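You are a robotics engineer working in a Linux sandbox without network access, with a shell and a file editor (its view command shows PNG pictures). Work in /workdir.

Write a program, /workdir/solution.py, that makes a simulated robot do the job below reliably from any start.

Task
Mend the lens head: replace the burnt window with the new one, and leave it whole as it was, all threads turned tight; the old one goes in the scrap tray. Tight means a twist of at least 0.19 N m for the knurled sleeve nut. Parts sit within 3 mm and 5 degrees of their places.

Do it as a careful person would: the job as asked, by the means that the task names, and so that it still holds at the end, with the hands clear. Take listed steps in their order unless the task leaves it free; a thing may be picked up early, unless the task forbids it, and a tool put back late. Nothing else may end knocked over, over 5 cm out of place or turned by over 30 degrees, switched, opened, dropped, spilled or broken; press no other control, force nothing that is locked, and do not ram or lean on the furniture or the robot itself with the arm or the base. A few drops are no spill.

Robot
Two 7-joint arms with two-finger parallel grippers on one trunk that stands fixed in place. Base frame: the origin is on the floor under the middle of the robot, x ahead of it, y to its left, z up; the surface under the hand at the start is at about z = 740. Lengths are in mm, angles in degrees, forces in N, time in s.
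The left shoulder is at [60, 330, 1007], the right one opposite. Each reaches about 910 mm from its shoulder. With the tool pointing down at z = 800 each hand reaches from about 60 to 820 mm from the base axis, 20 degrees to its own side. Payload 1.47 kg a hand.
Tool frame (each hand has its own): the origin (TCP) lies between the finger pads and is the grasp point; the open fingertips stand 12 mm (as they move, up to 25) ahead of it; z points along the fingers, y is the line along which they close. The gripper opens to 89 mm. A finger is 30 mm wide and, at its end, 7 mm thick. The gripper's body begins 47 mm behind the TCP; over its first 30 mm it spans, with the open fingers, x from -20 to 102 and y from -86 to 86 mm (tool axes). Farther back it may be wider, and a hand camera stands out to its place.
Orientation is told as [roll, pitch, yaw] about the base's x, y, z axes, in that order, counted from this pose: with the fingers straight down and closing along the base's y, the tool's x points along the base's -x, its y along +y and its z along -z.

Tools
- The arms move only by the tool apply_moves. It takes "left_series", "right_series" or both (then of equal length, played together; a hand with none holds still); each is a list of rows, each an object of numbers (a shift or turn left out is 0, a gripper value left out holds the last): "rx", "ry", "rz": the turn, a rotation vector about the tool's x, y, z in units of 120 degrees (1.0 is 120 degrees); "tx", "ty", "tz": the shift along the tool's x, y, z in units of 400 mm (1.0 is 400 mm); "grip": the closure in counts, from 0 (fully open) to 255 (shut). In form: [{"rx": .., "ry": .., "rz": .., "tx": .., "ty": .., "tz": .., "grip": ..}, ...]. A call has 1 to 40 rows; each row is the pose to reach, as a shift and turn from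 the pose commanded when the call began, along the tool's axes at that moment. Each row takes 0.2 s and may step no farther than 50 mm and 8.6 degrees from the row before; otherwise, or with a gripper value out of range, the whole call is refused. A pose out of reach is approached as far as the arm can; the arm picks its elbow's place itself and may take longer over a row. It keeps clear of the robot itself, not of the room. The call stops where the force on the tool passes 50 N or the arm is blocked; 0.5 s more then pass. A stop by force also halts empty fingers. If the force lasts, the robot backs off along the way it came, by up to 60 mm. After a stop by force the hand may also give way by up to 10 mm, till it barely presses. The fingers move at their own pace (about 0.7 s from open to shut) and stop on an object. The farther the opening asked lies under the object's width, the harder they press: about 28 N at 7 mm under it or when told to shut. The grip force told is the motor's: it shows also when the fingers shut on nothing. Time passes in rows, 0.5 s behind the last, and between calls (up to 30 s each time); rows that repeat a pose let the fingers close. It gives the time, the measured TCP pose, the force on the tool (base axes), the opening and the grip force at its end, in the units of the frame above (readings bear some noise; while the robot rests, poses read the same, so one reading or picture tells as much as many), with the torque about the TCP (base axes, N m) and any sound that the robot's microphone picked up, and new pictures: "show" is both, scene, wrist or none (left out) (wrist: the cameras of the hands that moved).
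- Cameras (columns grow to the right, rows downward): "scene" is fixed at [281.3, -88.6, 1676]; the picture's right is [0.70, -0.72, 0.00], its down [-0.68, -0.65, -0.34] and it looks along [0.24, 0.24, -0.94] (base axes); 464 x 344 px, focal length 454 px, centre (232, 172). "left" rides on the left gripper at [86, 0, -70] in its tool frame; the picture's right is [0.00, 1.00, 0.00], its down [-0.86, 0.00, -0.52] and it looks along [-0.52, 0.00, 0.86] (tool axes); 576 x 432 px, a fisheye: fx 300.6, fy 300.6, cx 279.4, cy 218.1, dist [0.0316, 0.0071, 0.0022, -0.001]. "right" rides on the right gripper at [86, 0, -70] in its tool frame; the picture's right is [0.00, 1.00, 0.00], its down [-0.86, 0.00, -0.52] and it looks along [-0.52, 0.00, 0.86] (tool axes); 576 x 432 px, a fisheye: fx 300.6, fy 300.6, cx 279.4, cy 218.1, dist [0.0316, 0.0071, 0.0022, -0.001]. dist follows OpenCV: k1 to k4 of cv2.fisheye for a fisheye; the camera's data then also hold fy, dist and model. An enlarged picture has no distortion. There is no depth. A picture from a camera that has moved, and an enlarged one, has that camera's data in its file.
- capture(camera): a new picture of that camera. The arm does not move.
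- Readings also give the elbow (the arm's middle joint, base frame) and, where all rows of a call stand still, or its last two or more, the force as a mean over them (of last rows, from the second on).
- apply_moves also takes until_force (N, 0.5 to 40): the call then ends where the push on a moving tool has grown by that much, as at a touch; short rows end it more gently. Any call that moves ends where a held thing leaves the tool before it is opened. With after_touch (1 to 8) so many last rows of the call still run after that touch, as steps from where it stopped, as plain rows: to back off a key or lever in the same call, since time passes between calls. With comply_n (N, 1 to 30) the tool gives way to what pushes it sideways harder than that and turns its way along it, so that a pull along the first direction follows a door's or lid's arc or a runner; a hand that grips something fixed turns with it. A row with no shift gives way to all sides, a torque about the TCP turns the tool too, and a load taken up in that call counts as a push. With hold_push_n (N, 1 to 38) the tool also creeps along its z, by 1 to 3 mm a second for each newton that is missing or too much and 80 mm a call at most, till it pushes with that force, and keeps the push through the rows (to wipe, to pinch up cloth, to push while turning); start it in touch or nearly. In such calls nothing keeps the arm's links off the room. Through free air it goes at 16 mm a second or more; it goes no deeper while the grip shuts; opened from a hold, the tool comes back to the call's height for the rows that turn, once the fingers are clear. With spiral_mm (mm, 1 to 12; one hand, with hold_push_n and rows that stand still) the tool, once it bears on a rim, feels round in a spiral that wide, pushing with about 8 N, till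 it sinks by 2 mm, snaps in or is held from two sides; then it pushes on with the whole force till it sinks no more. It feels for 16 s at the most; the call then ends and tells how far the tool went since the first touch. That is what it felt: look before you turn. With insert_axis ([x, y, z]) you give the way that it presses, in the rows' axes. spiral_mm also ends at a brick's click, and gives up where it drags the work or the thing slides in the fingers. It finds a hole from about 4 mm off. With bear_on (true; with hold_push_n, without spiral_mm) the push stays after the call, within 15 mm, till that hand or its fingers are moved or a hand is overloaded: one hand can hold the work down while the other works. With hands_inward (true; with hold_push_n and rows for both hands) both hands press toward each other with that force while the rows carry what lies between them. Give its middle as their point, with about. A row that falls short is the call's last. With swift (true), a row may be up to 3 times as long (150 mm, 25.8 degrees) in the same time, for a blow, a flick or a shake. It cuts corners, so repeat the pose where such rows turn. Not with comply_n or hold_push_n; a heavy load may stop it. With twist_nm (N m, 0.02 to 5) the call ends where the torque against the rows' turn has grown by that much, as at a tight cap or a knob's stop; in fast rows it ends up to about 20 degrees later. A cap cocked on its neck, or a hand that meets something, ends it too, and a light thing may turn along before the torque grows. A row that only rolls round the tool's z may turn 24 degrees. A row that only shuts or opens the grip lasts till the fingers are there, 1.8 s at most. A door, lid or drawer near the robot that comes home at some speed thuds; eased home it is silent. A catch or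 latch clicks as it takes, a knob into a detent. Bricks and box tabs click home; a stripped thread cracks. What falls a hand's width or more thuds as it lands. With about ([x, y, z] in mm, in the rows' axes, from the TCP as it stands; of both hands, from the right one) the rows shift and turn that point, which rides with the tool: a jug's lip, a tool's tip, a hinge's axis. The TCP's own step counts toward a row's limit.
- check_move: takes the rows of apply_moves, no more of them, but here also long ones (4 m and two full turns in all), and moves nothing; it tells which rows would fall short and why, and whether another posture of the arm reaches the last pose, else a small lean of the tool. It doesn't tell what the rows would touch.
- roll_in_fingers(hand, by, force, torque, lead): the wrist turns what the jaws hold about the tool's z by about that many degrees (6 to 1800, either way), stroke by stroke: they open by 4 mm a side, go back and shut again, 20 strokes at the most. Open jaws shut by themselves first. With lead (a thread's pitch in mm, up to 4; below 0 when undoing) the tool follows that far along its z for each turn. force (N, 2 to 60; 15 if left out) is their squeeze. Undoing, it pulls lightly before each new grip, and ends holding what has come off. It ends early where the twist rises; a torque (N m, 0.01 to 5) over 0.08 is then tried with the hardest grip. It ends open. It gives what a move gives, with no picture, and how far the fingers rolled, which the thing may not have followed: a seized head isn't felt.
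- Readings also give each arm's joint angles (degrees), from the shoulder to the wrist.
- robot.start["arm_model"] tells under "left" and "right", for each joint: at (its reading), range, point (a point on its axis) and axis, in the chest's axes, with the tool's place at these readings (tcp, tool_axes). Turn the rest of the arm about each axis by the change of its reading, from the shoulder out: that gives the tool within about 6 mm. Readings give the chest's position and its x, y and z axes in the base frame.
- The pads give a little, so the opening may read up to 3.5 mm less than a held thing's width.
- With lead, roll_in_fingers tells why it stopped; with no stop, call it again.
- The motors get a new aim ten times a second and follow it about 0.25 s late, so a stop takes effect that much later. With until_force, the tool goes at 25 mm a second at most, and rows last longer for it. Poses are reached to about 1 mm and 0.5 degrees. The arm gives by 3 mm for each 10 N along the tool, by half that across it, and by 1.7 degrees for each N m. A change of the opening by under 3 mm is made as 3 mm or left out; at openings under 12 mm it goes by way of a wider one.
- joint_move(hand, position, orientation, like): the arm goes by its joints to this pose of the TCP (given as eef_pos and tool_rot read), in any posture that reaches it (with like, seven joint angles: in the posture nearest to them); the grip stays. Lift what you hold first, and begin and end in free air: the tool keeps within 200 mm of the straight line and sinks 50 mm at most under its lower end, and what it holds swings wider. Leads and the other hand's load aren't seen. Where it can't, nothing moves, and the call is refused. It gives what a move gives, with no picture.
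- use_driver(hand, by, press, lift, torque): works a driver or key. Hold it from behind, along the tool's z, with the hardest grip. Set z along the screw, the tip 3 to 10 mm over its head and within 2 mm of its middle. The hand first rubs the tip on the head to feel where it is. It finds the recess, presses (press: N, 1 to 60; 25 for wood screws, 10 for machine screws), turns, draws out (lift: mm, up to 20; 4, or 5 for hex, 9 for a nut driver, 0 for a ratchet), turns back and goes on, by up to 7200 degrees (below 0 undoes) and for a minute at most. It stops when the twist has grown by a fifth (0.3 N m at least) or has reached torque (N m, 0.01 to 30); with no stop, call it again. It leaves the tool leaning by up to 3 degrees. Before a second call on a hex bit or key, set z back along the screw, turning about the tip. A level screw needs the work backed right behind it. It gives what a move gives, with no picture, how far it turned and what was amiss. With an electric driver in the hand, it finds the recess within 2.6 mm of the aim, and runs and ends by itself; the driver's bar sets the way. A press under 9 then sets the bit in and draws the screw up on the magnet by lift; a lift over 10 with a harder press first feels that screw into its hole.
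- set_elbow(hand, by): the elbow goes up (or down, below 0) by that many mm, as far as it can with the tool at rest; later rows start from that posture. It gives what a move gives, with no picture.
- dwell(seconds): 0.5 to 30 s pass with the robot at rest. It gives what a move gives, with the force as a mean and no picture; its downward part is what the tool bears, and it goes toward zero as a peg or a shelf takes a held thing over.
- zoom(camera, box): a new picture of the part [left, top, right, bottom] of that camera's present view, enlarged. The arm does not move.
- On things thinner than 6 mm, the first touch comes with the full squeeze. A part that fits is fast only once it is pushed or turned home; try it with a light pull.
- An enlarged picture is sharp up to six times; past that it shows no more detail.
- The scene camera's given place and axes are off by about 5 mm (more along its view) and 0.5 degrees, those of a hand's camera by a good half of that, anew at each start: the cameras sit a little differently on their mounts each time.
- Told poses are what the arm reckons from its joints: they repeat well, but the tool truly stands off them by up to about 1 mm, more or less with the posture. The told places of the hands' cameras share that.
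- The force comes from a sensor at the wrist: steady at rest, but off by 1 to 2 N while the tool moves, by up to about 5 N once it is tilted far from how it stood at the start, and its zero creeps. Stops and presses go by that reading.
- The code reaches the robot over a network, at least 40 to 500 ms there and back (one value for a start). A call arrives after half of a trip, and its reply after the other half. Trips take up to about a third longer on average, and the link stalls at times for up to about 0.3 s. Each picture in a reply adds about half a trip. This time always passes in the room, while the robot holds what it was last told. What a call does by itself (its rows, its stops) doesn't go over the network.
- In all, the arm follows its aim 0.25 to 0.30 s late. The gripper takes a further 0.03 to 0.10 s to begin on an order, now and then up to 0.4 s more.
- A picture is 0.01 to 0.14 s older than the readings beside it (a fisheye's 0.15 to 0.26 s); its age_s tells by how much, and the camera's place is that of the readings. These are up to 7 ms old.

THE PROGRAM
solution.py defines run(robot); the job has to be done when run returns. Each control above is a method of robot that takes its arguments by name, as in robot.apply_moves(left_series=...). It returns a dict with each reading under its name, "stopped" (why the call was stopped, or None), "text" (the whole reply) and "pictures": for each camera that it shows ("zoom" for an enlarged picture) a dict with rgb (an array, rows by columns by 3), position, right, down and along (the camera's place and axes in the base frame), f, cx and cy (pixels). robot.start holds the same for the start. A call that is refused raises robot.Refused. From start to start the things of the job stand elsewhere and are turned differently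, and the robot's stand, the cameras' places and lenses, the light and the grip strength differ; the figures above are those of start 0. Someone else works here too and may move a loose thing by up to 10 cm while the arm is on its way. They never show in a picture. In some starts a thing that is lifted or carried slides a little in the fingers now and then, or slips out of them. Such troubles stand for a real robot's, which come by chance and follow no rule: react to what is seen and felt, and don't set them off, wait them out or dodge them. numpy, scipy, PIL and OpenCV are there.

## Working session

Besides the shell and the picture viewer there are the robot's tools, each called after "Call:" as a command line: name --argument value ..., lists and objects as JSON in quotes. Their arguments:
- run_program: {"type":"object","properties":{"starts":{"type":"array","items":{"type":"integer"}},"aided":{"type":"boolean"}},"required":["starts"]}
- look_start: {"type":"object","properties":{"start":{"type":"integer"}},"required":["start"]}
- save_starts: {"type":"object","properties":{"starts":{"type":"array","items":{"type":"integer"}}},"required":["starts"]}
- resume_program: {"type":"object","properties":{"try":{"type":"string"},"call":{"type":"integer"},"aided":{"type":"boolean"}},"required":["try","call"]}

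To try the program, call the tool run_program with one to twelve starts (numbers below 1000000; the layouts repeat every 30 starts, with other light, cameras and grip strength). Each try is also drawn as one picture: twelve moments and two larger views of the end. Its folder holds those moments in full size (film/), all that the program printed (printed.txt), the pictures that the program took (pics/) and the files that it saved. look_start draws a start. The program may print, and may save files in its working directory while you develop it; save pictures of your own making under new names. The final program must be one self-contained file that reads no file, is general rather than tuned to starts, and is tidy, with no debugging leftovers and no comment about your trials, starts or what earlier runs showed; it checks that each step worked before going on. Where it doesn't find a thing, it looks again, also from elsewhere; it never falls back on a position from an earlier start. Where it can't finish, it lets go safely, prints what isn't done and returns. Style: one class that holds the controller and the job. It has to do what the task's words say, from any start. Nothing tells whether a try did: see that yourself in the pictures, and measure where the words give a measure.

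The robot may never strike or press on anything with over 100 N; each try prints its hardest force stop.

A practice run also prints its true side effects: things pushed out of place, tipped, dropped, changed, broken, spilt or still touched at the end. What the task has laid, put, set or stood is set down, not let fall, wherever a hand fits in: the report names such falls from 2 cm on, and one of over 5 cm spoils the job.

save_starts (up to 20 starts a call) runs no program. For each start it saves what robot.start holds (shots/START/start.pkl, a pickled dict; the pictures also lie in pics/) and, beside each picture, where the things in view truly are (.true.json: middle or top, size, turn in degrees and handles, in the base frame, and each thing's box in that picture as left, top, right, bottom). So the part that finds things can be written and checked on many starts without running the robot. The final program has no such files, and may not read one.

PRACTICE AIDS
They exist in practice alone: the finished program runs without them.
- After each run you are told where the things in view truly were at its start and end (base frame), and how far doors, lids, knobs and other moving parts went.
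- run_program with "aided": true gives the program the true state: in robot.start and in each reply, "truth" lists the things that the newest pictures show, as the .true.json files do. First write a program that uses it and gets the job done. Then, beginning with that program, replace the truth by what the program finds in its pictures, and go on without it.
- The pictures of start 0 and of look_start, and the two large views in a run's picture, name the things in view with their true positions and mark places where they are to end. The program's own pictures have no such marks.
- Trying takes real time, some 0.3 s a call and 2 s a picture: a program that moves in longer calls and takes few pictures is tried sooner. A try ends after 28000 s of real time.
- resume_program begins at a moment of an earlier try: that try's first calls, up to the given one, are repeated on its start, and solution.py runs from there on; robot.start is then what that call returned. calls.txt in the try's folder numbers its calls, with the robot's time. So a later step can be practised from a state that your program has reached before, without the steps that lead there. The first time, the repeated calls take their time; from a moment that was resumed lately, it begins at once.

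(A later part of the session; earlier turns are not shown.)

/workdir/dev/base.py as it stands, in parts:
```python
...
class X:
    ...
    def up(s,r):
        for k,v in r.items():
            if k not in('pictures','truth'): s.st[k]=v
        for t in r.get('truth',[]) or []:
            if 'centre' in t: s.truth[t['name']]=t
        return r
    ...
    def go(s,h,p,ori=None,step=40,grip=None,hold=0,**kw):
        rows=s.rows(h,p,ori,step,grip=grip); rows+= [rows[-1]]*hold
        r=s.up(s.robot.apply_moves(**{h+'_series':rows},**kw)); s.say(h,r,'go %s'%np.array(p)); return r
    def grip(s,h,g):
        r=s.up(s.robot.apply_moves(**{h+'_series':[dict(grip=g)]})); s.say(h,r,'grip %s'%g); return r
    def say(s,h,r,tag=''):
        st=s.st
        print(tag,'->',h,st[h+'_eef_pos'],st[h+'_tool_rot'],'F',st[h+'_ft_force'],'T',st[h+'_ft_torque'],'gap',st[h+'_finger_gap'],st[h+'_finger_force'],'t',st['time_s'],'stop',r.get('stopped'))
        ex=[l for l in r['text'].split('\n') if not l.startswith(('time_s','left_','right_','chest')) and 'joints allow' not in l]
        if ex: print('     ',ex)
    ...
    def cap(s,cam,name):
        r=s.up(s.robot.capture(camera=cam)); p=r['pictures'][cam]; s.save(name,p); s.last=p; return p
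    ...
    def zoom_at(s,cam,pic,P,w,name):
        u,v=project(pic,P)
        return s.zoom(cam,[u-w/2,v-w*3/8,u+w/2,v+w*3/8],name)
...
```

View /workdir/pics/a.png

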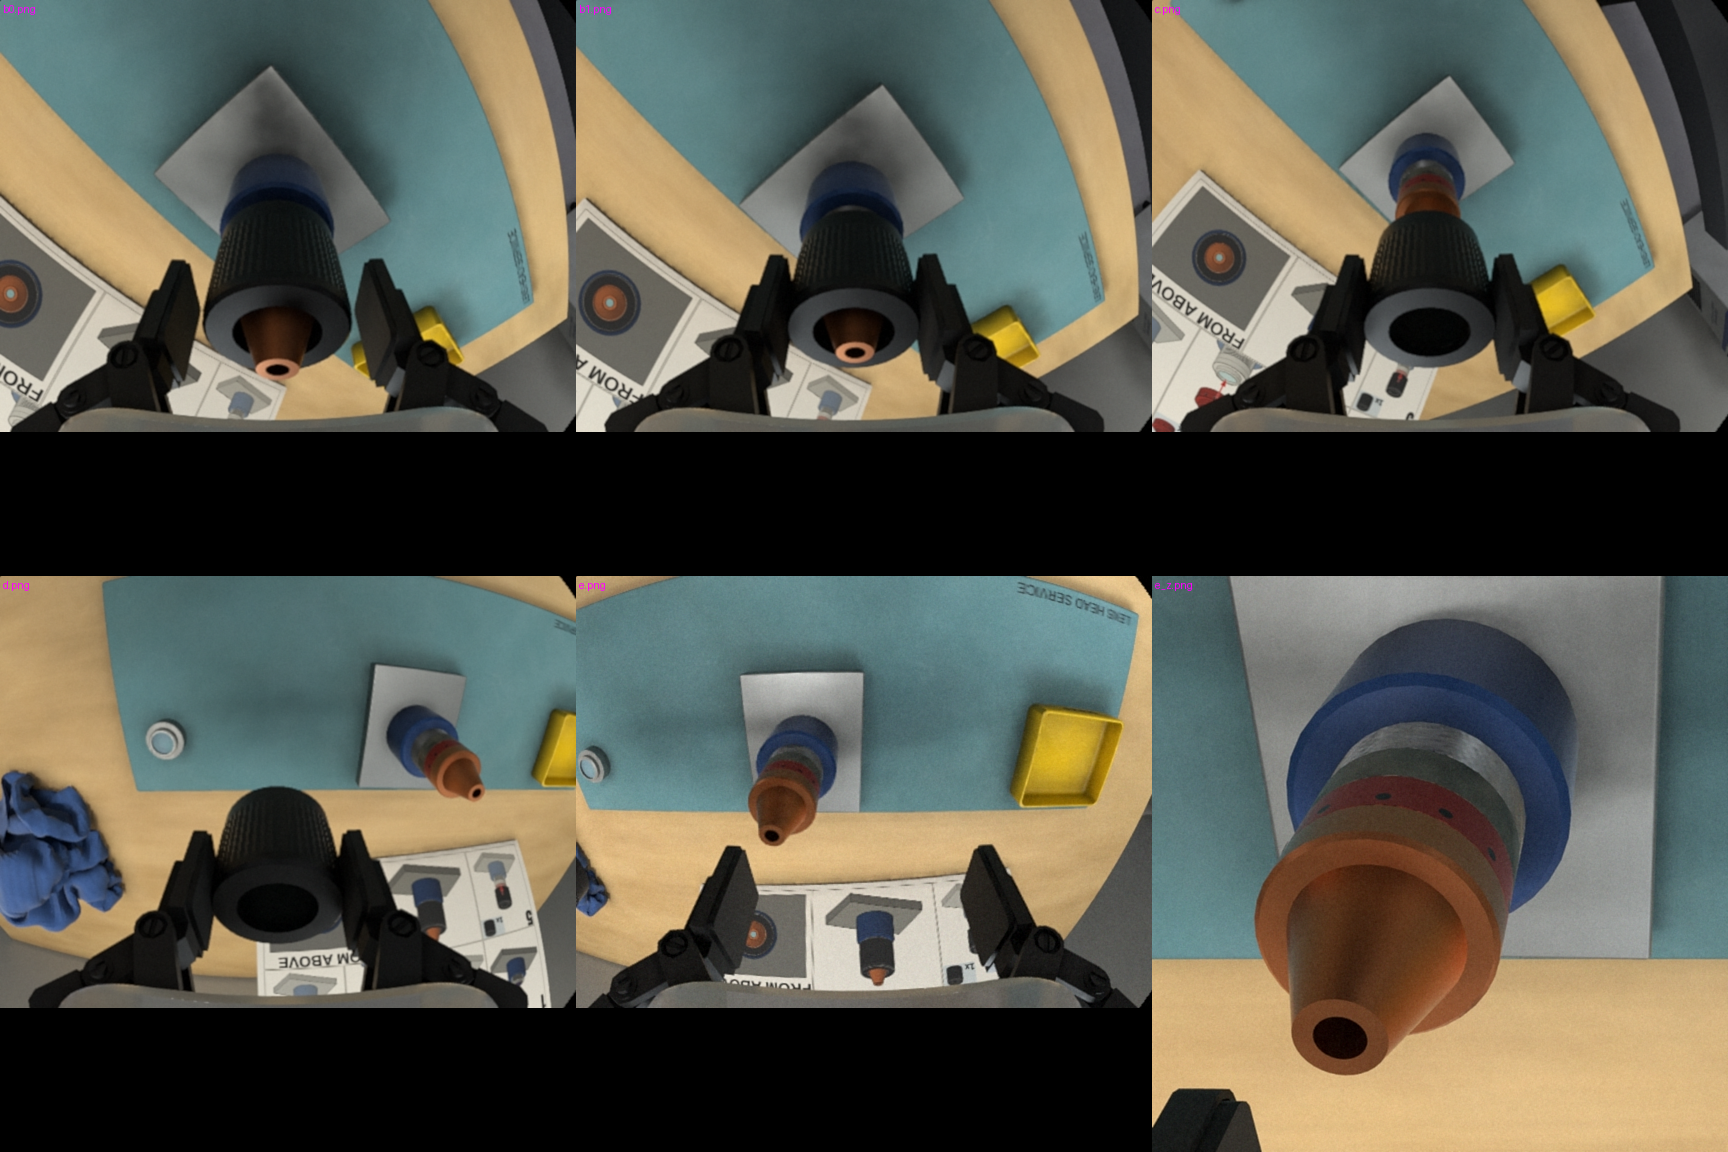

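View /workdir/runs/006_start1/film.png

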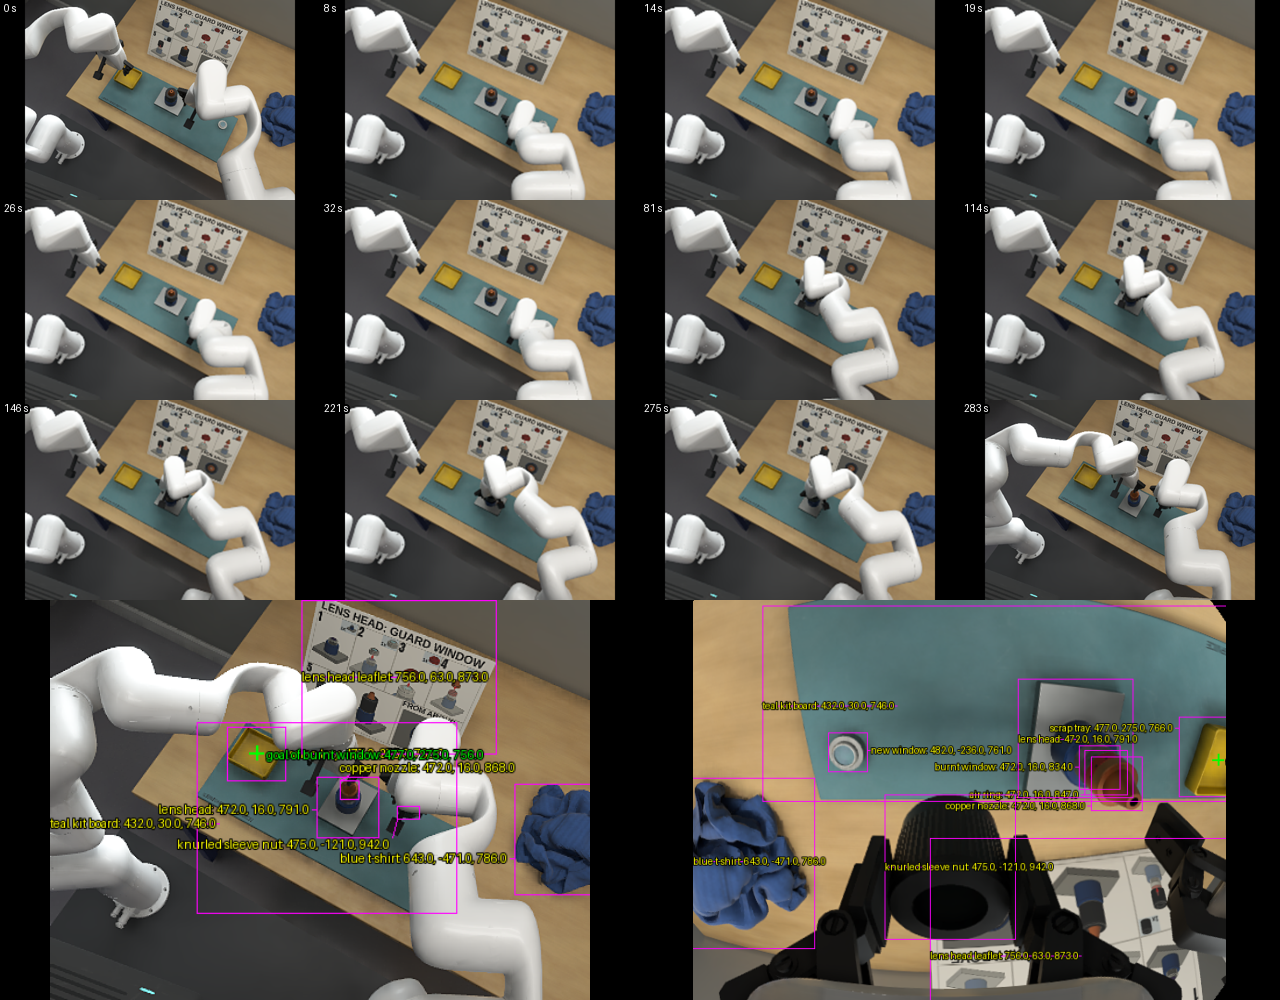

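```bash
cd /workdir; ls -la --time-style=full-iso runs/005_start1 runs/006_start1 runs/006_start1/film | cut -c30-
```

```text
096 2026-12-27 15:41:15.335674976 +0000 .
096 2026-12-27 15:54:38.003713348 +0000 ..
198 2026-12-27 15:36:37.526164168 +0000 a.pkl
979 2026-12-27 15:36:37.523661694 +0000 a.png
236 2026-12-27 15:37:53.902473658 +0000 b0.pkl
492 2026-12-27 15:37:53.899665346 +0000 b0.png
236 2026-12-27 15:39:21.084671709 +0000 b1.pkl
715 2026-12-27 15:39:21.079669513 +0000 b1.png
236 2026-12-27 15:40:46.134202033 +0000 b2.pkl
882 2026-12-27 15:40:46.131673579 +0000 b2.png
755 1970-01-01 00:00:00.000000000 +0000 calls.txt
096 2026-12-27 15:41:15.327674975 +0000 film
570 1970-01-01 00:00:00.000000000 +0000 film.png
096 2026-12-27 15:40:45.962014086 +0000 pics
899 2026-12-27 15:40:46.134202033 +0000 printed.txt
961 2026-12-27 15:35:38.619467791 +0000 solution.py



096 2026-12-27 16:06:43.119748013 +0000 .
096 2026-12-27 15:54:38.003713348 +0000 ..
993 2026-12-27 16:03:06.802639431 +0000 b0.pkl
700 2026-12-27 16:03:06.799737672 +0000 b0.png
993 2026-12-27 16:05:32.414973130 +0000 b1.pkl
299 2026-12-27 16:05:32.411744633 +0000 b1.png
317 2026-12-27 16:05:42.429588723 +0000 c.pkl
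593 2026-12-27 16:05:42.423745112 +0000 c.png
006 1970-01-01 00:00:00.000000000 +0000 calls.txt
764 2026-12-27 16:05:49.167233683 +0000 d.pkl
518 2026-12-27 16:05:49.163745434 +0000 d.png
835 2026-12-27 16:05:56.849644641 +0000 e.pkl
764 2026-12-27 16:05:56.843745801 +0000 e.png
656 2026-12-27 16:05:59.401562963 +0000 e_z.pkl
363 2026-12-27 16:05:59.395745923 +0000 e_z.png
096 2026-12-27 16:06:43.111748013 +0000 film
804 1970-01-01 00:00:00.000000000 +0000 film.png
096 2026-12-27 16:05:59.175745912 +0000 pics
859 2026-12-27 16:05:59.401562963 +0000 printed.txt
795 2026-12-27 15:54:38.009369072 +0000 solution.py



96 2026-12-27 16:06:43.111748013 +0000 .
96 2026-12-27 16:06:43.119748013 +0000 ..
30 1970-01-01 00:00:00.000000000 +0000 00_0s.png
68 1970-01-01 00:00:00.000000000 +0000 01_8s.png
94 1970-01-01 00:00:00.000000000 +0000 02_14s.png
43 1970-01-01 00:00:00.000000000 +0000 03_19s.png
66 1970-01-01 00:00:00.000000000 +0000 04_26s.png
26 1970-01-01 00:00:00.000000000 +0000 05_32s.png
68 1970-01-01 00:00:00.000000000 +0000 06_81s.png
25 1970-01-01 00:00:00.000000000 +0000 07_114s.png
57 1970-01-01 00:00:00.000000000 +0000 08_146s.png
25 1970-01-01 00:00:00.000000000 +0000 09_221s.png
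04 1970-01-01 00:00:00.000000000 +0000 10_275s.png
08 1970-01-01 00:00:00.000000000 +0000 11_283s.png
```

```bash
cd /workdir; cat >> dev/base.py <<'E'
def spin(x,h,deg,dz=0,per=24,grip=None,about=None,hold=0,**kw):
    n=max(1,int(np.ceil(abs(deg)/per)))
    rows=[dict(rz=deg*i/n/120,tz=dz*i/n/400) for i in range(1,n+1)]
    rows+=[rows[-1]]*hold
    if about is not None: kw['about']=about
    r=x.up(x.robot.apply_moves(**{h+'_series':rows},**kw)); x.say(h,r,'spin %s'%deg); return r
def short(x,*names):
    print('      ',' | '.join('%s %s yaw %s tilt %s z %s'%(n[-8:],t['centre'][:2],t.get('yaw'),t.get('tilt'),t.get('foot_top_z')) for n,t in x.truth.items() if any(a in n for a in names) and 'leaflet' not in n),'J7',x.st['right_joint angles'][6],x.st['left_joint angles'][6])
E
cat dev/base.py > solution.py; cat >> solution.py <<'E'
def run(robot):
    x=X(robot)
    H=np.array(x.truth['lens head']['centre']); W=np.array(x.truth['new window']['centre'])
    h='right'
    x.go('left',[350,330,1050],[0,0,0])
    x.go(h,[H[0],H[1],940],[0,0,0],grip=50)
    x.go(h,[H[0],H[1],930],[0,0,0],hold=1)
    x.cap(h,'a')
    spin(x,h,240); short(x,'nut','head')
    x.go(h,[H[0],H[1],858],[0,0,-240],step=20,hold=1)
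    x.grip(h,255); short(x,'nut','head')
    for i in range(10):
        spin(x,h,2.5); short(x,'nut','head')
        if abs(x.st[h+'_ft_torque'][2])>0.45: break
    x.cap(h,'b'); short(x,'nut','head')
    for i in range(10):
        spin(x,h,-5); short(x,'nut','head')
    spin(x,h,-200,dz=-200/240); short(x,'nut','head')
    for k in range(4):
        x.grip(h,70)
        spin(x,h,300); short(x,'nut','head')
        x.grip(h,255)
        spin(x,h,-300,dz=-300/240); short(x,'nut','head')
    for i in range(5):
        spin(x,h,0,dz=-1.5); short(x,'nut','head')
    x.cap(h,'c'); short(x,'nut','head')
E
```

```text
(no output)
```

Call:
run_program --starts '[1]' --aided true

```text
start 1: the program ran to its end; ended at 65 s after 48 calls; force stops 0; side effects: lh nut is still touched; picture: runs/007_start1/film.png
truly, at the start (base frame, mm): new window middle [482.0, -236.0, 761.0], turned 150.0 degrees; copper nozzle middle [467.0, 30.0, 868.0], turned -90.0 degrees; knurled sleeve nut middle [467.0, 30.0, 840.0], turned -90.0 degrees; scrap tray top [477.0, 275.0, 756.0], turned -90.0 degrees; scrap tray middle [477.0, 275.0, 766.0], turned -90.0 degrees; lens head middle [467.0, 30.0, 791.0], turned -90.0 degrees; teal kit board middle [432.0, 30.0, 746.0], turned -90.0 degrees
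truly, at the end (base frame, mm): new window middle [482.0, -236.0, 761.0], turned 150.0 degrees; copper nozzle middle [466.0, 30.0, 868.0], turned -90.0 degrees; knurled sleeve nut middle [466.0, 30.0, 854.0], turned -82.0 degrees; scrap tray top [477.0, 275.0, 756.0], turned -90.0 degrees; lens head middle [467.0, 30.0, 791.0], turned -90.0 degrees; teal kit board middle [432.0, 30.0, 746.0], turned -90.0 degrees; scrap tray middle [477.0, 275.0, 766.0], turned -90.0 degrees; lens head leaflet middle [756.0, 63.0, 873.0], turned -86.0 degrees
0.4, 862.7] [0.1, -0.2, -6.8] F [1.4, -0.6, 0.2] T [0.19, -0.22, -0.03] gap 52.4 27.3 t 52.4 stop None
       eeve nut [467.0, 30.0] yaw -21.0 tilt 0 z [820.0, 871.0] | ens head [467.0, 30.0] yaw -90.0 tilt 0 z [752.0, 831.0] J7 -133.3 -139.7
grip 70 -> right [466.4, 29.9, 862.3] [-0.2, 0.2, -7.3] F [0.1, -0.2, 0.0] T [0.03, 0.01, 0.01] gap 64.7 0.1 t 53.4 stop None
spin 300 -> right [466.7, 29.9, 862.5] [0.2, 0.4, 52.8] F [0.0, 0.3, -0.1] T [-0.04, 0.0, 0.01] gap 64.7 0.1 t 56.8 stop None
       eeve nut [467.0, 30.0] yaw -21.0 tilt 0 z [820.0, 871.0] | ens head [467.0, 30.0] yaw -90.0 tilt 0 z [752.0, 831.0] J7 147.4 -139.7
grip 255 -> right [466.8, 29.6, 862.2] [0.1, 0.4, 52.7] F [1.4, -2.4, 0.1] T [0.02, 0.03, 0.02] gap 52.4 27.4 t 58.3 stop None
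spin -300 -> right [466.4, 30.2, 863.7] [-0.2, 0.1, -7.0] F [0.2, 0.5, 0.8] T [0.05, -0.01, 0.01] gap 52.4 27.0 t 61.4 stop None
       eeve nut [467.0, 30.0] yaw -81.0 tilt 0 z [821.0, 872.0] | ens head [467.0, 30.0] yaw -90.0 tilt 0 z [752.0, 831.0] J7 -133.2 -139.7
spin 0 -> right [466.3, 30.2, 864.0] [-0.2, 0.2, -7.3] F [0.5, 0.4, -0.4] T [0.09, 0.02, 0.01] gap 52.4 27.6 t 62.3 stop None
       eeve nut [467.0, 30.0] yaw -82.0 tilt 0 z [821.0, 873.0] | ens head [467.0, 30.0] yaw -90.0 tilt 0 z [752.0, 831.0] J7 -133.0 -139.7
spin 0 -> right [466.3, 30.3, 865.9] [-0.3, 0.2, -7.3] F [0.1, -0.3, -1.2] T [0.06, 0.02, 0.01] gap 52.4 27.5 t 63.1 stop None
       eeve nut [467.0, 29.0] yaw -82.0 tilt 1 z [823.0, 874.0] | ens head [467.0, 30.0] yaw -90.0 tilt 0 z [752.0, 831.0] J7 -132.9 -139.7
spin 0 -> right [466.2, 30.3, 867.4] [-0.2, 0.2, -7.3] F [0.2, 0.0, -1.3] T [0.01, 0.04, 0.0] gap 52.4 27.7 t 63.9 stop None
       eeve nut [467.0, 30.0] yaw -82.0 tilt 1 z [825.0, 876.0] | ens head [467.0, 30.0] yaw -90.0 tilt 0 z [752.0, 831.0] J7 -132.9 -139.7
spin 0 -> right [466.3, 30.3, 869.0] [-0.2, 0.1, -7.3] F [0.1, -0.1, -1.3] T [0.02, 0.02, 0.0] gap 52.4 27.8 t 64.6 stop None
       eeve nut [467.0, 30.0] yaw -82.0 tilt 1 z [826.0, 878.0] | ens head [467.0, 30.0] yaw -90.0 tilt 0 z [752.0, 831.0] J7 -132.9 -139.7
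spin 0 -> right [466.4, 30.3, 870.9] [-0.2, 0.1, -7.3] F [0.2, -0.1, -1.2] T [0.03, 0.03, 0.0] gap 52.4 27.5 t 65.4 stop None
       eeve nut [466.0, 30.0] yaw -82.0 tilt 1 z [828.0, 880.0] | ens head [467.0, 30.0] yaw -90.0 tilt 0 z [752.0, 831.0] J7 -132.9 -139.7
       eeve nut [466.0, 30.0] yaw -82.0 tilt 1 z [828.0, 880.0] | ens head [467.0, 30.0] yaw -90.0 tilt 0 z [752.0, 831.0] J7 -132.9 -139.7
```

```bash
cd /workdir; R=$(ls -d runs/* | tail -1); cat $R/printed.txt | cut -c1-260
```

```text
go [ 350  330 1050] -> left [349.3, 330.3, 1049.9] [0.0, -0.2, 0.1] F [0.1, 0.2, -0.1] T [-0.03, 0.03, -0.01] gap 88.8 0.2 t 1.2 stop None
go [467.  30. 940.] -> right [467.1, 30.0, 939.8] [0.0, 0.0, 0.1] F [0.3, -0.1, 0.1] T [0.03, 0.04, 0.02] gap 72.0 0.0 t 3.1 stop None
go [467.  30. 930.] -> right [467.1, 30.5, 929.9] [0.1, 0.0, 0.2] F [-0.2, -0.2, 0.0] T [0.04, -0.04, 0.01] gap 72.0 0.1 t 4.1 stop None
spin 240 -> right [467.4, 29.4, 930.4] [-0.2, 0.0, 119.6] F [0.2, -0.5, -0.1] T [0.06, 0.01, -0.01] gap 72.0 0.2 t 6.9 stop None
       eeve nut [467.0, 30.0] yaw -90.0 tilt 0 z [815.0, 866.0] | ens head [467.0, 30.0] yaw -90.0 tilt 0 z [752.0, 831.0] J7 89.5 -140.2
go [467.  30. 858.] -> right [466.1, 30.0, 857.7] [0.1, 0.0, 120.3] F [0.1, -0.3, 0.1] T [0.04, 0.0, 0.02] gap 72.0 0.0 t 8.5 stop None
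grip 255 -> right [467.6, 30.5, 858.3] [-0.2, 0.0, 120.3] F [2.4, 1.1, 2.1] T [0.13, -0.19, 0.01] gap 54.0 28.0 t 10.2 stop None
       eeve nut [467.0, 30.0] yaw -90.0 tilt 0 z [815.0, 866.0] | ens head [467.0, 30.0] yaw -90.0 tilt 0 z [752.0, 831.0] J7 85.0 -140.2
spin 2.5 -> right [467.1, 31.3, 858.7] [0.0, 0.0, 118.6] F [2.9, 2.2, 2.4] T [0.05, -0.16, 0.44] gap 54.0 27.7 t 10.9 stop None
       eeve nut [467.0, 30.0] yaw -90.0 tilt 0 z [815.0, 866.0] | ens head [467.0, 30.0] yaw -90.0 tilt 0 z [752.0, 831.0] J7 86.6 -140.2
spin 2.5 -> right [467.1, 31.5, 858.6] [0.0, -0.1, 116.2] F [3.3, 2.6, 1.7] T [0.13, -0.17, 0.38] gap 54.0 28.1 t 11.7 stop None
       eeve nut [467.0, 30.0] yaw -90.0 tilt 0 z [815.0, 866.0] | ens head [467.0, 30.0] yaw -90.0 tilt 0 z [752.0, 831.0] J7 88.8 -140.2
spin 2.5 -> right [467.5, 30.4, 858.7] [0.0, -0.1, 113.8] F [3.4, 1.6, 2.3] T [0.05, 0.01, 0.35] gap 53.6 26.8 t 12.4 stop None
       eeve nut [467.0, 30.0] yaw -90.0 tilt 0 z [815.0, 866.0] | ens head [467.0, 30.0] yaw -90.0 tilt 0 z [752.0, 831.0] J7 90.9 -140.2
spin 2.5 -> right [467.4, 30.7, 858.6] [0.0, -0.2, 110.9] F [3.0, 2.9, 2.1] T [0.04, -0.04, 0.23] gap 53.2 26.1 t 13.2 stop None
       eeve nut [467.0, 30.0] yaw -90.0 tilt 0 z [815.0, 866.0] | ens head [467.0, 30.0] yaw -90.0 tilt 0 z [752.0, 831.0] J7 93.6 -140.2
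spin 2.5 -> right [467.8, 29.5, 858.4] [0.2, -0.2, 108.0] F [2.6, 0.2, 2.7] T [0.09, -0.11, 0.14] gap 52.8 24.9 t 14.0 stop None
       eeve nut [467.0, 30.0] yaw -90.0 tilt 0 z [815.0, 866.0] | ens head [467.0, 30.0] yaw -90.0 tilt 0 z [752.0, 831.0] J7 96.1 -140.2
spin 2.5 -> right [467.5, 30.3, 858.4] [0.0, -0.1, 105.8] F [1.7, 0.7, 4.3] T [0.14, -0.25, 0.15] gap 52.4 23.3 t 14.8 stop None
       eeve nut [467.0, 30.0] yaw -90.0 tilt 0 z [815.0, 866.0] | ens head [467.0, 30.0] yaw -90.0 tilt 0 z [752.0, 831.0] J7 98.3 -139.7
spin 2.5 -> right [467.0, 31.1, 858.4] [0.0, -0.1, 104.2] F [4.4, 2.1, 1.8] T [-0.01, 0.0, 0.67] gap 52.4 23.6 t 15.6 stop None
       eeve nut [467.0, 30.0] yaw -90.0 tilt 0 z [815.0, 866.0] | ens head [467.0, 30.0] yaw -90.0 tilt 0 z [752.0, 831.0] J7 99.9 -139.6
       eeve nut [467.0, 30.0] yaw -90.0 tilt 0 z [815.0, 866.0] | ens head [467.0, 30.0] yaw -90.0 tilt 0 z [752.0, 831.0] J7 99.9 -139.6
spin -5 -> right [467.1, 30.9, 858.4] [0.0, 0.0, 106.9] F [3.0, 2.5, 2.3] T [-0.02, 0.03, -0.35] gap 52.0 23.4 t 16.6 stop None
       eeve nut [467.0, 30.0] yaw -88.0 tilt 0 z [815.0, 866.0] | ens head [467.0, 30.0] yaw -90.0 tilt 0 z [752.0, 831.0] J7 97.5 -139.6
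spin -5 -> right [467.1, 30.9, 858.4] [0.0, 0.0, 112.3] F [3.2, 2.0, 2.3] T [0.05, 0.01, -0.33] gap 52.0 23.8 t 17.3 stop None
       eeve nut [467.0, 30.0] yaw -83.0 tilt 0 z [815.0, 866.0] | ens head [467.0, 30.0] yaw -90.0 tilt 0 z [752.0, 831.0] J7 92.7 -139.6
spin -5 -> right [467.0, 30.9, 858.5] [0.0, 0.0, 117.3] F [2.3, 1.8, 2.2] T [0.15, -0.18, -0.25] gap 52.0 23.0 t 18.1 stop None
       eeve nut [467.0, 30.0] yaw -78.0 tilt 0 z [815.0, 866.0] | ens head [467.0, 30.0] yaw -90.0 tilt 0 z [752.0, 831.0] J7 88.2 -139.6
spin -5 -> right [467.0, 30.8, 858.5] [0.0, 0.0, 122.6] F [3.2, 2.2, 2.9] T [0.02, 0.02, -0.18] gap 52.0 23.2 t 18.8 stop None
       eeve nut [467.0, 30.0] yaw -72.0 tilt 0 z [815.0, 866.0] | ens head [467.0, 30.0] yaw -90.0 tilt 0 z [752.0, 831.0] J7 83.4 -139.6
spin -5 -> right [466.9, 30.8, 858.5] [0.0, 0.0, 127.5] F [3.2, 2.1, 2.5] T [0.0, 0.0, -0.12] gap 52.0 22.9 t 19.6 stop None
       eeve nut [467.0, 30.0] yaw -67.0 tilt 0 z [815.0, 866.0] | ens head [467.0, 30.0] yaw -90.0 tilt 0 z [752.0, 831.0] J7 78.9 -139.6
spin -5 -> right [466.9, 30.8, 858.5] [0.0, 0.0, 132.5] F [3.3, 1.9, 2.3] T [0.04, 0.09, -0.05] gap 52.0 23.7 t 20.4 stop None
       eeve nut [467.0, 30.0] yaw -62.0 tilt 0 z [815.0, 866.0] | ens head [467.0, 30.0] yaw -90.0 tilt 0 z [752.0, 831.0] J7 74.4 -139.6
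spin -5 -> right [466.8, 30.8, 858.5] [0.0, 0.1, 137.9] F [3.6, 1.8, 2.4] T [0.01, 0.05, -0.02] gap 52.0 23.3 t 21.1 stop None
       eeve nut [467.0, 30.0] yaw -57.0 tilt 0 z [815.0, 866.0] | ens head [467.0, 30.0] yaw -90.0 tilt 0 z [752.0, 831.0] J7 69.6 -139.6
spin -5 -> right [466.8, 30.7, 858.6] [0.0, 0.1, 142.5] F [3.2, 1.9, 2.1] T [0.01, 0.04, -0.03] gap 52.0 23.9 t 21.9 stop None
       eeve nut [467.0, 30.0] yaw -52.0 tilt 0 z [815.0, 866.0] | ens head [467.0, 30.0] yaw -90.0 tilt 0 z [752.0, 831.0] J7 65.3 -139.6
spin -5 -> right [466.7, 30.7, 858.6] [0.0, 0.1, 147.8] F [3.3, 1.5, 2.6] T [-0.01, 0.06, -0.03] gap 52.0 23.3 t 22.6 stop None
       eeve nut [467.0, 30.0] yaw -47.0 tilt 0 z [815.0, 866.0] | ens head [467.0, 30.0] yaw -90.0 tilt 0 z [752.0, 831.0] J7 59.7 -139.6
spin -5 -> right [466.7, 30.6, 858.6] [0.0, 0.1, 152.6] F [3.7, 2.5, 1.8] T [-0.05, 0.06, -0.02] gap 52.0 23.5 t 23.4 stop None
       eeve nut [467.0, 30.0] yaw -42.0 tilt 0 z [815.0, 866.0] | ens head [467.0, 30.0] yaw -90.0 tilt 0 z [752.0, 831.0] J7 55.4 -139.6
spin -200 -> right [467.5, 30.4, 859.3] [0.2, -0.2, -6.9] F [3.4, 1.3, 1.4] T [0.15, -0.18, -0.03] gap 52.0 23.0 t 25.7 stop None
       eeve nut [467.0, 30.0] yaw 158.0 tilt 0 z [816.0, 867.0] | ens head [467.0, 30.0] yaw -90.0 tilt 0 z [752.0, 831.0] J7 -133.7 -139.6
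grip 70 -> right [466.4, 30.3, 858.3] [-0.1, 0.2, -7.1] F [0.3, 0.0, 0.0] T [0.03, 0.04, 0.01] gap 64.7 0.1 t 26.7 stop None
spin 300 -> right [466.2, 30.3, 858.6] [0.3, 0.2, 52.7] F [0.4, -0.5, 0.0] T [0.07, 0.04, 0.01] gap 64.7 0.1 t 29.9 stop None
       eeve nut [467.0, 30.0] yaw 158.0 tilt 0 z [816.0, 867.0] | ens head [467.0, 30.0] yaw -90.0 tilt 0 z [752.0, 831.0] J7 146.8 -139.6
grip 255 -> right [466.9, 29.6, 859.0] [0.1, 0.3, 52.7] F [1.5, -2.1, 0.1] T [0.01, 0.05, 0.02] gap 52.0 27.5 t 31.5 stop None
spin -300 -> right [466.3, 30.7, 860.4] [0.2, 0.2, -7.1] F [-0.6, 1.3, -0.3] T [0.22, -0.23, 0.05] gap 52.0 28.0 t 34.7 stop None
       eeve nut [467.0, 30.0] yaw 98.0 tilt 0 z [817.0, 868.0] | ens head [467.0, 30.0] yaw -90.0 tilt 0 z [752.0, 831.0] J7 -133.9 -139.6
grip 70 -> right [466.6, 29.8, 860.0] [-0.3, 0.2, -7.1] F [-0.1, -0.1, -0.2] T [0.02, -0.02, 0.0] gap 64.7 0.0 t 35.6 stop None
spin 300 -> right [466.1, 30.0, 859.6] [0.0, 0.0, 52.6] F [-0.1, -0.5, -0.2] T [0.08, 0.0, 0.01] gap 64.7 0.1 t 38.8 stop None
       eeve nut [467.0, 30.0] yaw 98.0 tilt 0 z [817.0, 868.0] | ens head [467.0, 30.0] yaw -90.0 tilt 0 z [752.0, 831.0] J7 146.9 -139.7
grip 255 -> right [467.4, 30.1, 860.4] [-0.1, 0.0, 52.6] F [2.9, 1.4, -0.3] T [0.03, 0.04, 0.03] gap 52.4 27.5 t 40.3 stop None
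spin -300 -> right [467.0, 30.4, 861.6] [0.1, -0.1, -7.0] F [2.8, 0.7, 1.1] T [0.17, -0.19, -0.03] gap 52.4 27.6 t 43.4 stop None
       eeve nut [467.0, 30.0] yaw 38.0 tilt 0 z [819.0, 869.0] | ens head [467.0, 30.0] yaw -90.0 tilt 0 z [752.0, 831.0] J7 -133.4 -139.7
grip 70 -> right [466.4, 29.7, 861.2] [-0.2, 0.2, -7.1] F [0.1, -0.4, 0.0] T [0.06, 0.01, 0.0] gap 64.7 0.0 t 44.4 stop None
spin 300 -> right [466.7, 30.3, 861.1] [0.1, 0.0, 52.7] F [0.3, 0.1, 0.4] T [0.0, 0.03, 0.0] gap 64.7 0.0 t 47.7 stop None
       eeve nut [467.0, 30.0] yaw 39.0 tilt 0 z [819.0, 869.0] | ens head [467.0, 30.0] yaw -90.0 tilt 0 z [752.0, 831.0] J7 147.3 -139.7
grip 255 -> right [466.9, 29.9, 861.3] [0.0, 0.0, 52.7] F [3.3, 0.1, 0.2] T [0.02, 0.05, 0.02] gap 52.4 27.7 t 49.2 stop None
spin -300 -> right [466.7, 30.4, 862.7] [0.1, -0.2, -6.8] F [1.4, -0.6, 0.2] T [0.19, -0.22, -0.03] gap 52.4 27.3 t 52.4 stop None
       eeve nut [467.0, 30.0] yaw -21.0 tilt 0 z [820.0, 871.0] | ens head [467.0, 30.0] yaw -90.0 tilt 0 z [752.0, 831.0] J7 -133.3 -139.7
grip 70 -> right [466.4, 29.9, 862.3] [-0.2, 0.2, -7.3] F [0.1, -0.2, 0.0] T [0.03, 0.01, 0.01] gap 64.7 0.1 t 53.4 stop None
spin 300 -> right [466.7, 29.9, 862.5] [0.2, 0.4, 52.8] F [0.0, 0.3, -0.1] T [-0.04, 0.0, 0.01] gap 64.7 0.1 t 56.8 stop None
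       eeve nut [467.0, 30.0] yaw -21.0 tilt 0 z [820.0, 871.0] | ens head [467.0, 30.0] yaw -90.0 tilt 0 z [752.0, 831.0] J7 147.4 -139.7
grip 255 -> right [466.8, 29.6, 862.2] [0.1, 0.4, 52.7] F [1.4, -2.4, 0.1] T [0.02, 0.03, 0.02] gap 52.4 27.4 t 58.3 stop None
spin -300 -> right [466.4, 30.2, 863.7] [-0.2, 0.1, -7.0] F [0.2, 0.5, 0.8] T [0.05, -0.01, 0.01] gap 52.4 27.0 t 61.4 stop None
       eeve nut [467.0, 30.0] yaw -81.0 tilt 0 z [821.0, 872.0] | ens head [467.0, 30.0] yaw -90.0 tilt 0 z [752.0, 831.0] J7 -133.2 -139.7
spin 0 -> right [466.3, 30.2, 864.0] [-0.2, 0.2, -7.3] F [0.5, 0.4, -0.4] T [0.09, 0.02, 0.01] gap 52.4 27.6 t 62.3 stop None
       eeve nut [467.0, 30.0] yaw -82.0 tilt 0 z [821.0, 873.0] | ens head [467.0, 30.0] yaw -90.0 tilt 0 z [752.0, 831.0] J7 -133.0 -139.7
spin 0 -> right [466.3, 30.3, 865.9] [-0.3, 0.2, -7.3] F [0.1, -0.3, -1.2] T [0.06, 0.02, 0.01] gap 52.4 27.5 t 63.1 stop None
       eeve nut [467.0, 29.0] yaw -82.0 tilt 1 z [823.0, 874.0] | ens head [467.0, 30.0] yaw -90.0 tilt 0 z [752.0, 831.0] J7 -132.9 -139.7
spin 0 -> right [466.2, 30.3, 867.4] [-0.2, 0.2, -7.3] F [0.2, 0.0, -1.3] T [0.01, 0.04, 0.0] gap 52.4 27.7 t 63.9 stop None
       eeve nut [467.0, 30.0] yaw -82.0 tilt 1 z [825.0, 876.0] | ens head [467.0, 30.0] yaw -90.0 tilt 0 z [752.0, 831.0] J7 -132.9 -139.7
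spin 0 -> right [466.3, 30.3, 869.0] [-0.2, 0.1, -7.3] F [0.1, -0.1, -1.3] T [0.02, 0.02, 0.0] gap 52.4 27.8 t 64.6 stop None
       eeve nut [467.0, 30.0] yaw -82.0 tilt 1 z [826.0, 878.0] | ens head [467.0, 30.0] yaw -90.0 tilt 0 z [752.0, 831.0] J7 -132.9 -139.7
spin 0 -> right [466.4, 30.3, 870.9] [-0.2, 0.1, -7.3] F [0.2, -0.1, -1.2] T [0.03, 0.03, 0.0] gap 52.4 27.5 t 65.4 stop None
       eeve nut [466.0, 30.0] yaw -82.0 tilt 1 z [828.0, 880.0] | ens head [467.0, 30.0] yaw -90.0 tilt 0 z [752.0, 831.0] J7 -132.9 -139.7
       eeve nut [466.0, 30.0] yaw -82.0 tilt 1 z [828.0, 880.0] | ens head [467.0, 30.0] yaw -90.0 tilt 0 z [752.0, 831.0] J7 -132.9 -139.7
```

```bash
cd /workdir; tail -3 runs/007_start1/calls.txt; cat dev/base.py > solution.py; cat >> solution.py <<'E'
def run(robot):
    x=X(robot); h='right'
    x.up(robot.dwell(seconds=0.5))
    H=np.array([467,30,791.]); W=np.array([482,-236,761.])
    ALL=('nut','head','nozzle','ring','window')
    def at(P,z,**kw): return x.go(h,[P[0],P[1],z],[0,0,0],**kw)
    def snap(name,P,z,w=170):
        p=x.cap(h,name); x.zoom_at(h,p,[P[0],P[1],z],w,name+'_z'); short(x,*ALL)
    x.go(h,[H[0],H[1],935],step=15)
    snap('nut_held',H,925,200)
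    A=H+[-100,-90,0]; B=H+[-100,60,0]
    at(A,935); at(A,805); at(A,785,step=3,until_force=4); short(x,*ALL)
    x.grip(h,50); at(A,860)
    snap('nut_board',A,790,200)
    at(A,930); at(H,930); at(H,915,hold=1)
    snap('stack3',H,855)
    x.grip(h,100)
    at(H,865,step=15,hold=1)
    x.grip(h,255); short(x,*ALL)
    for i in range(3):
        spin(x,h,0,dz=-3); short(x,*ALL)
    at(H,900,step=15,hold=1)
    snap('pair_held',H,880)
    at(B,900); at(B,790); at(B,770,step=3,until_force=4); short(x,*ALL)
    x.grip(h,100); at(B,830,hold=1)
    snap('pair_board',B,775)
    at(B,900); at(H,900); at(H,890,hold=1)
    snap('burnt',H,835)
    at(H,852,step=15,hold=1)
    x.grip(h,255); short(x,*ALL)
    for i in range(2):
        spin(x,h,0,dz=-3); short(x,*ALL)
    at(H,880,step=15,hold=1)
    snap('burnt_held',H,850)
    C=H+[-20,-130,0]
    at(C,880); at(C,790); at(C,770,step=3,until_force=4); short(x,*ALL)
    x.grip(h,100); at(C,830,hold=1)
    snap('burnt_board',C,765)
    at(C,890); at(H,890); at(H,880,hold=1)
    snap('bare',H,820)
E
```

```text
46 64.6 s apply_moves
47 65.4 s apply_moves
48 65.4 s capture
```

Call:
resume_program --try "runs/007_start1" --call 48 --aided true

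```text
start 1: the program ran to its end; ended at 116 s after 56 calls; force stops 0; side effects: none; picture: runs/008_start1/film.png
truly, at the start (base frame, mm): new window middle [482.0, -236.0, 761.0], turned 150.0 degrees; copper nozzle middle [467.0, 30.0, 868.0], turned -90.0 degrees; knurled sleeve nut middle [467.0, 30.0, 840.0], turned -90.0 degrees; scrap tray top [477.0, 275.0, 756.0], turned -90.0 degrees; scrap tray middle [477.0, 275.0, 766.0], turned -90.0 degrees; lens head middle [467.0, 30.0, 791.0], turned -90.0 degrees; teal kit board middle [432.0, 30.0, 746.0], turned -90.0 degrees
truly, at the end (base frame, mm): new window middle [482.0, -236.0, 761.0], turned 150.0 degrees; air ring middle [366.0, 89.0, 761.0], turned -89.0 degrees; copper nozzle middle [366.0, 89.0, 782.0], turned -90.0 degrees; knurled sleeve nut middle [367.0, -60.0, 777.0], turned -74.0 degrees; burnt window middle [446.0, -100.0, 761.0], turned -90.0 degrees; scrap tray top [477.0, 275.0, 756.0], turned -90.0 degrees; lens head middle [467.0, 30.0, 791.0], turned -90.0 degrees; teal kit board middle [432.0, 30.0, 746.0], turned -90.0 degrees; scrap tray middle [477.0, 275.0, 766.0], turned -90.0 degrees; lens head leaflet middle [756.0, 63.0, 873.0], turned -86.0 degrees
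0.02, -0.02, 0.01] gap 40.8 27.5 t 107.0 stop None
go [ 447. -100.  790.] -> right [447.0, -99.1, 790.6] [0.3, 0.3, 0.2] F [0.5, 0.3, 0.5] T [-0.03, 0.07, 0.01] gap 40.8 28.1 t 108.2 stop None
go [ 447. -100.  770.] -> right [447.5, -99.4, 779.0] [0.1, -0.2, 0.2] F [-0.3, -0.1, 0.9] T [-0.01, -0.01, 0.02] gap 40.8 27.6 t 110.0 stop stopped in row 6 (right hand): the force on the tool changed by as much as was asked; the commanded pose now lies on the row's line, as far along as the tool got
      ["stopped in row 6 (right hand): the force on the tool changed by as much as was asked; the commanded pose now lies on the row's line, as far along as the tool got"]
       w window [482.0, -236.0] yaw 150.0 tilt 0 z [752.0, 771.0] | r nozzle [366.0, 89.0] yaw -90.0 tilt 0 z [764.0, 800.0] | eeve nut [367.0, -60.0] yaw -74.0 tilt 0 z [752.0, 803.0] | ens head [467.0, 30.0] yaw -90.0 tilt 0 z [752.0, 831.0] | air ring [366.0, 89.0] yaw -89.0 tilt 0 z [752.0, 770.0] | t window [446.0, -100.0] yaw -90.0 tilt 0 z [752.0, 771.0] J7 -150.5 -139.7
grip 100 -> right [447.5, -99.4, 779.0] [0.1, -0.2, 0.2] F [0.1, 0.2, 0.2] T [-0.01, 0.0, 0.02] gap 54.0 0.0 t 110.9 stop None
go [ 447. -100.  830.] -> right [446.8, -100.3, 829.9] [-0.1, 0.0, 0.2] F [0.1, 0.3, 0.2] T [-0.04, 0.01, 0.0] gap 54.0 0.0 t 112.1 stop None
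       w window [482.0, -236.0] yaw 150.0 tilt 0 z [752.0, 771.0] | r nozzle [366.0, 89.0] yaw -90.0 tilt 0 z [764.0, 800.0] | eeve nut [367.0, -60.0] yaw -74.0 tilt 0 z [752.0, 803.0] | ens head [467.0, 30.0] yaw -90.0 tilt 0 z [752.0, 831.0] | air ring [366.0, 89.0] yaw -89.0 tilt 0 z [752.0, 770.0] | t window [446.0, -100.0] yaw -90.0 tilt 0 z [752.0, 771.0] J7 -149.9 -139.7
go [ 447. -100.  890.] -> right [447.2, -100.3, 889.5] [-0.2, 0.2, -0.3] F [-0.1, -0.1, 0.0] T [0.01, -0.01, 0.0] gap 54.0 0.0 t 113.6 stop None
go [467.  30. 890.] -> right [467.2, 31.1, 891.2] [0.0, -0.2, 0.0] F [0.2, -0.2, 0.3] T [0.03, 0.02, 0.0] gap 54.0 0.1 t 115.0 stop None
go [467.  30. 880.] -> right [466.1, 29.6, 879.4] [0.1, -0.2, 0.0] F [-0.1, 0.0, 0.2] T [0.0, -0.01, 0.01] gap 54.0 0.2 t 116.1 stop None
       w window [482.0, -236.0] yaw 150.0 tilt 0 z [752.0, 771.0] | r nozzle [366.0, 89.0] yaw -90.0 tilt 0 z [764.0, 800.0] | eeve nut [367.0, -60.0] yaw -74.0 tilt 0 z [752.0, 803.0] | ens head [467.0, 30.0] yaw -90.0 tilt 0 z [752.0, 831.0] | air ring [366.0, 89.0] yaw -89.0 tilt 0 z [752.0, 770.0] | t window [446.0, -100.0] yaw -90.0 tilt 0 z [752.0, 771.0] J7 -137.7 -139.7
```

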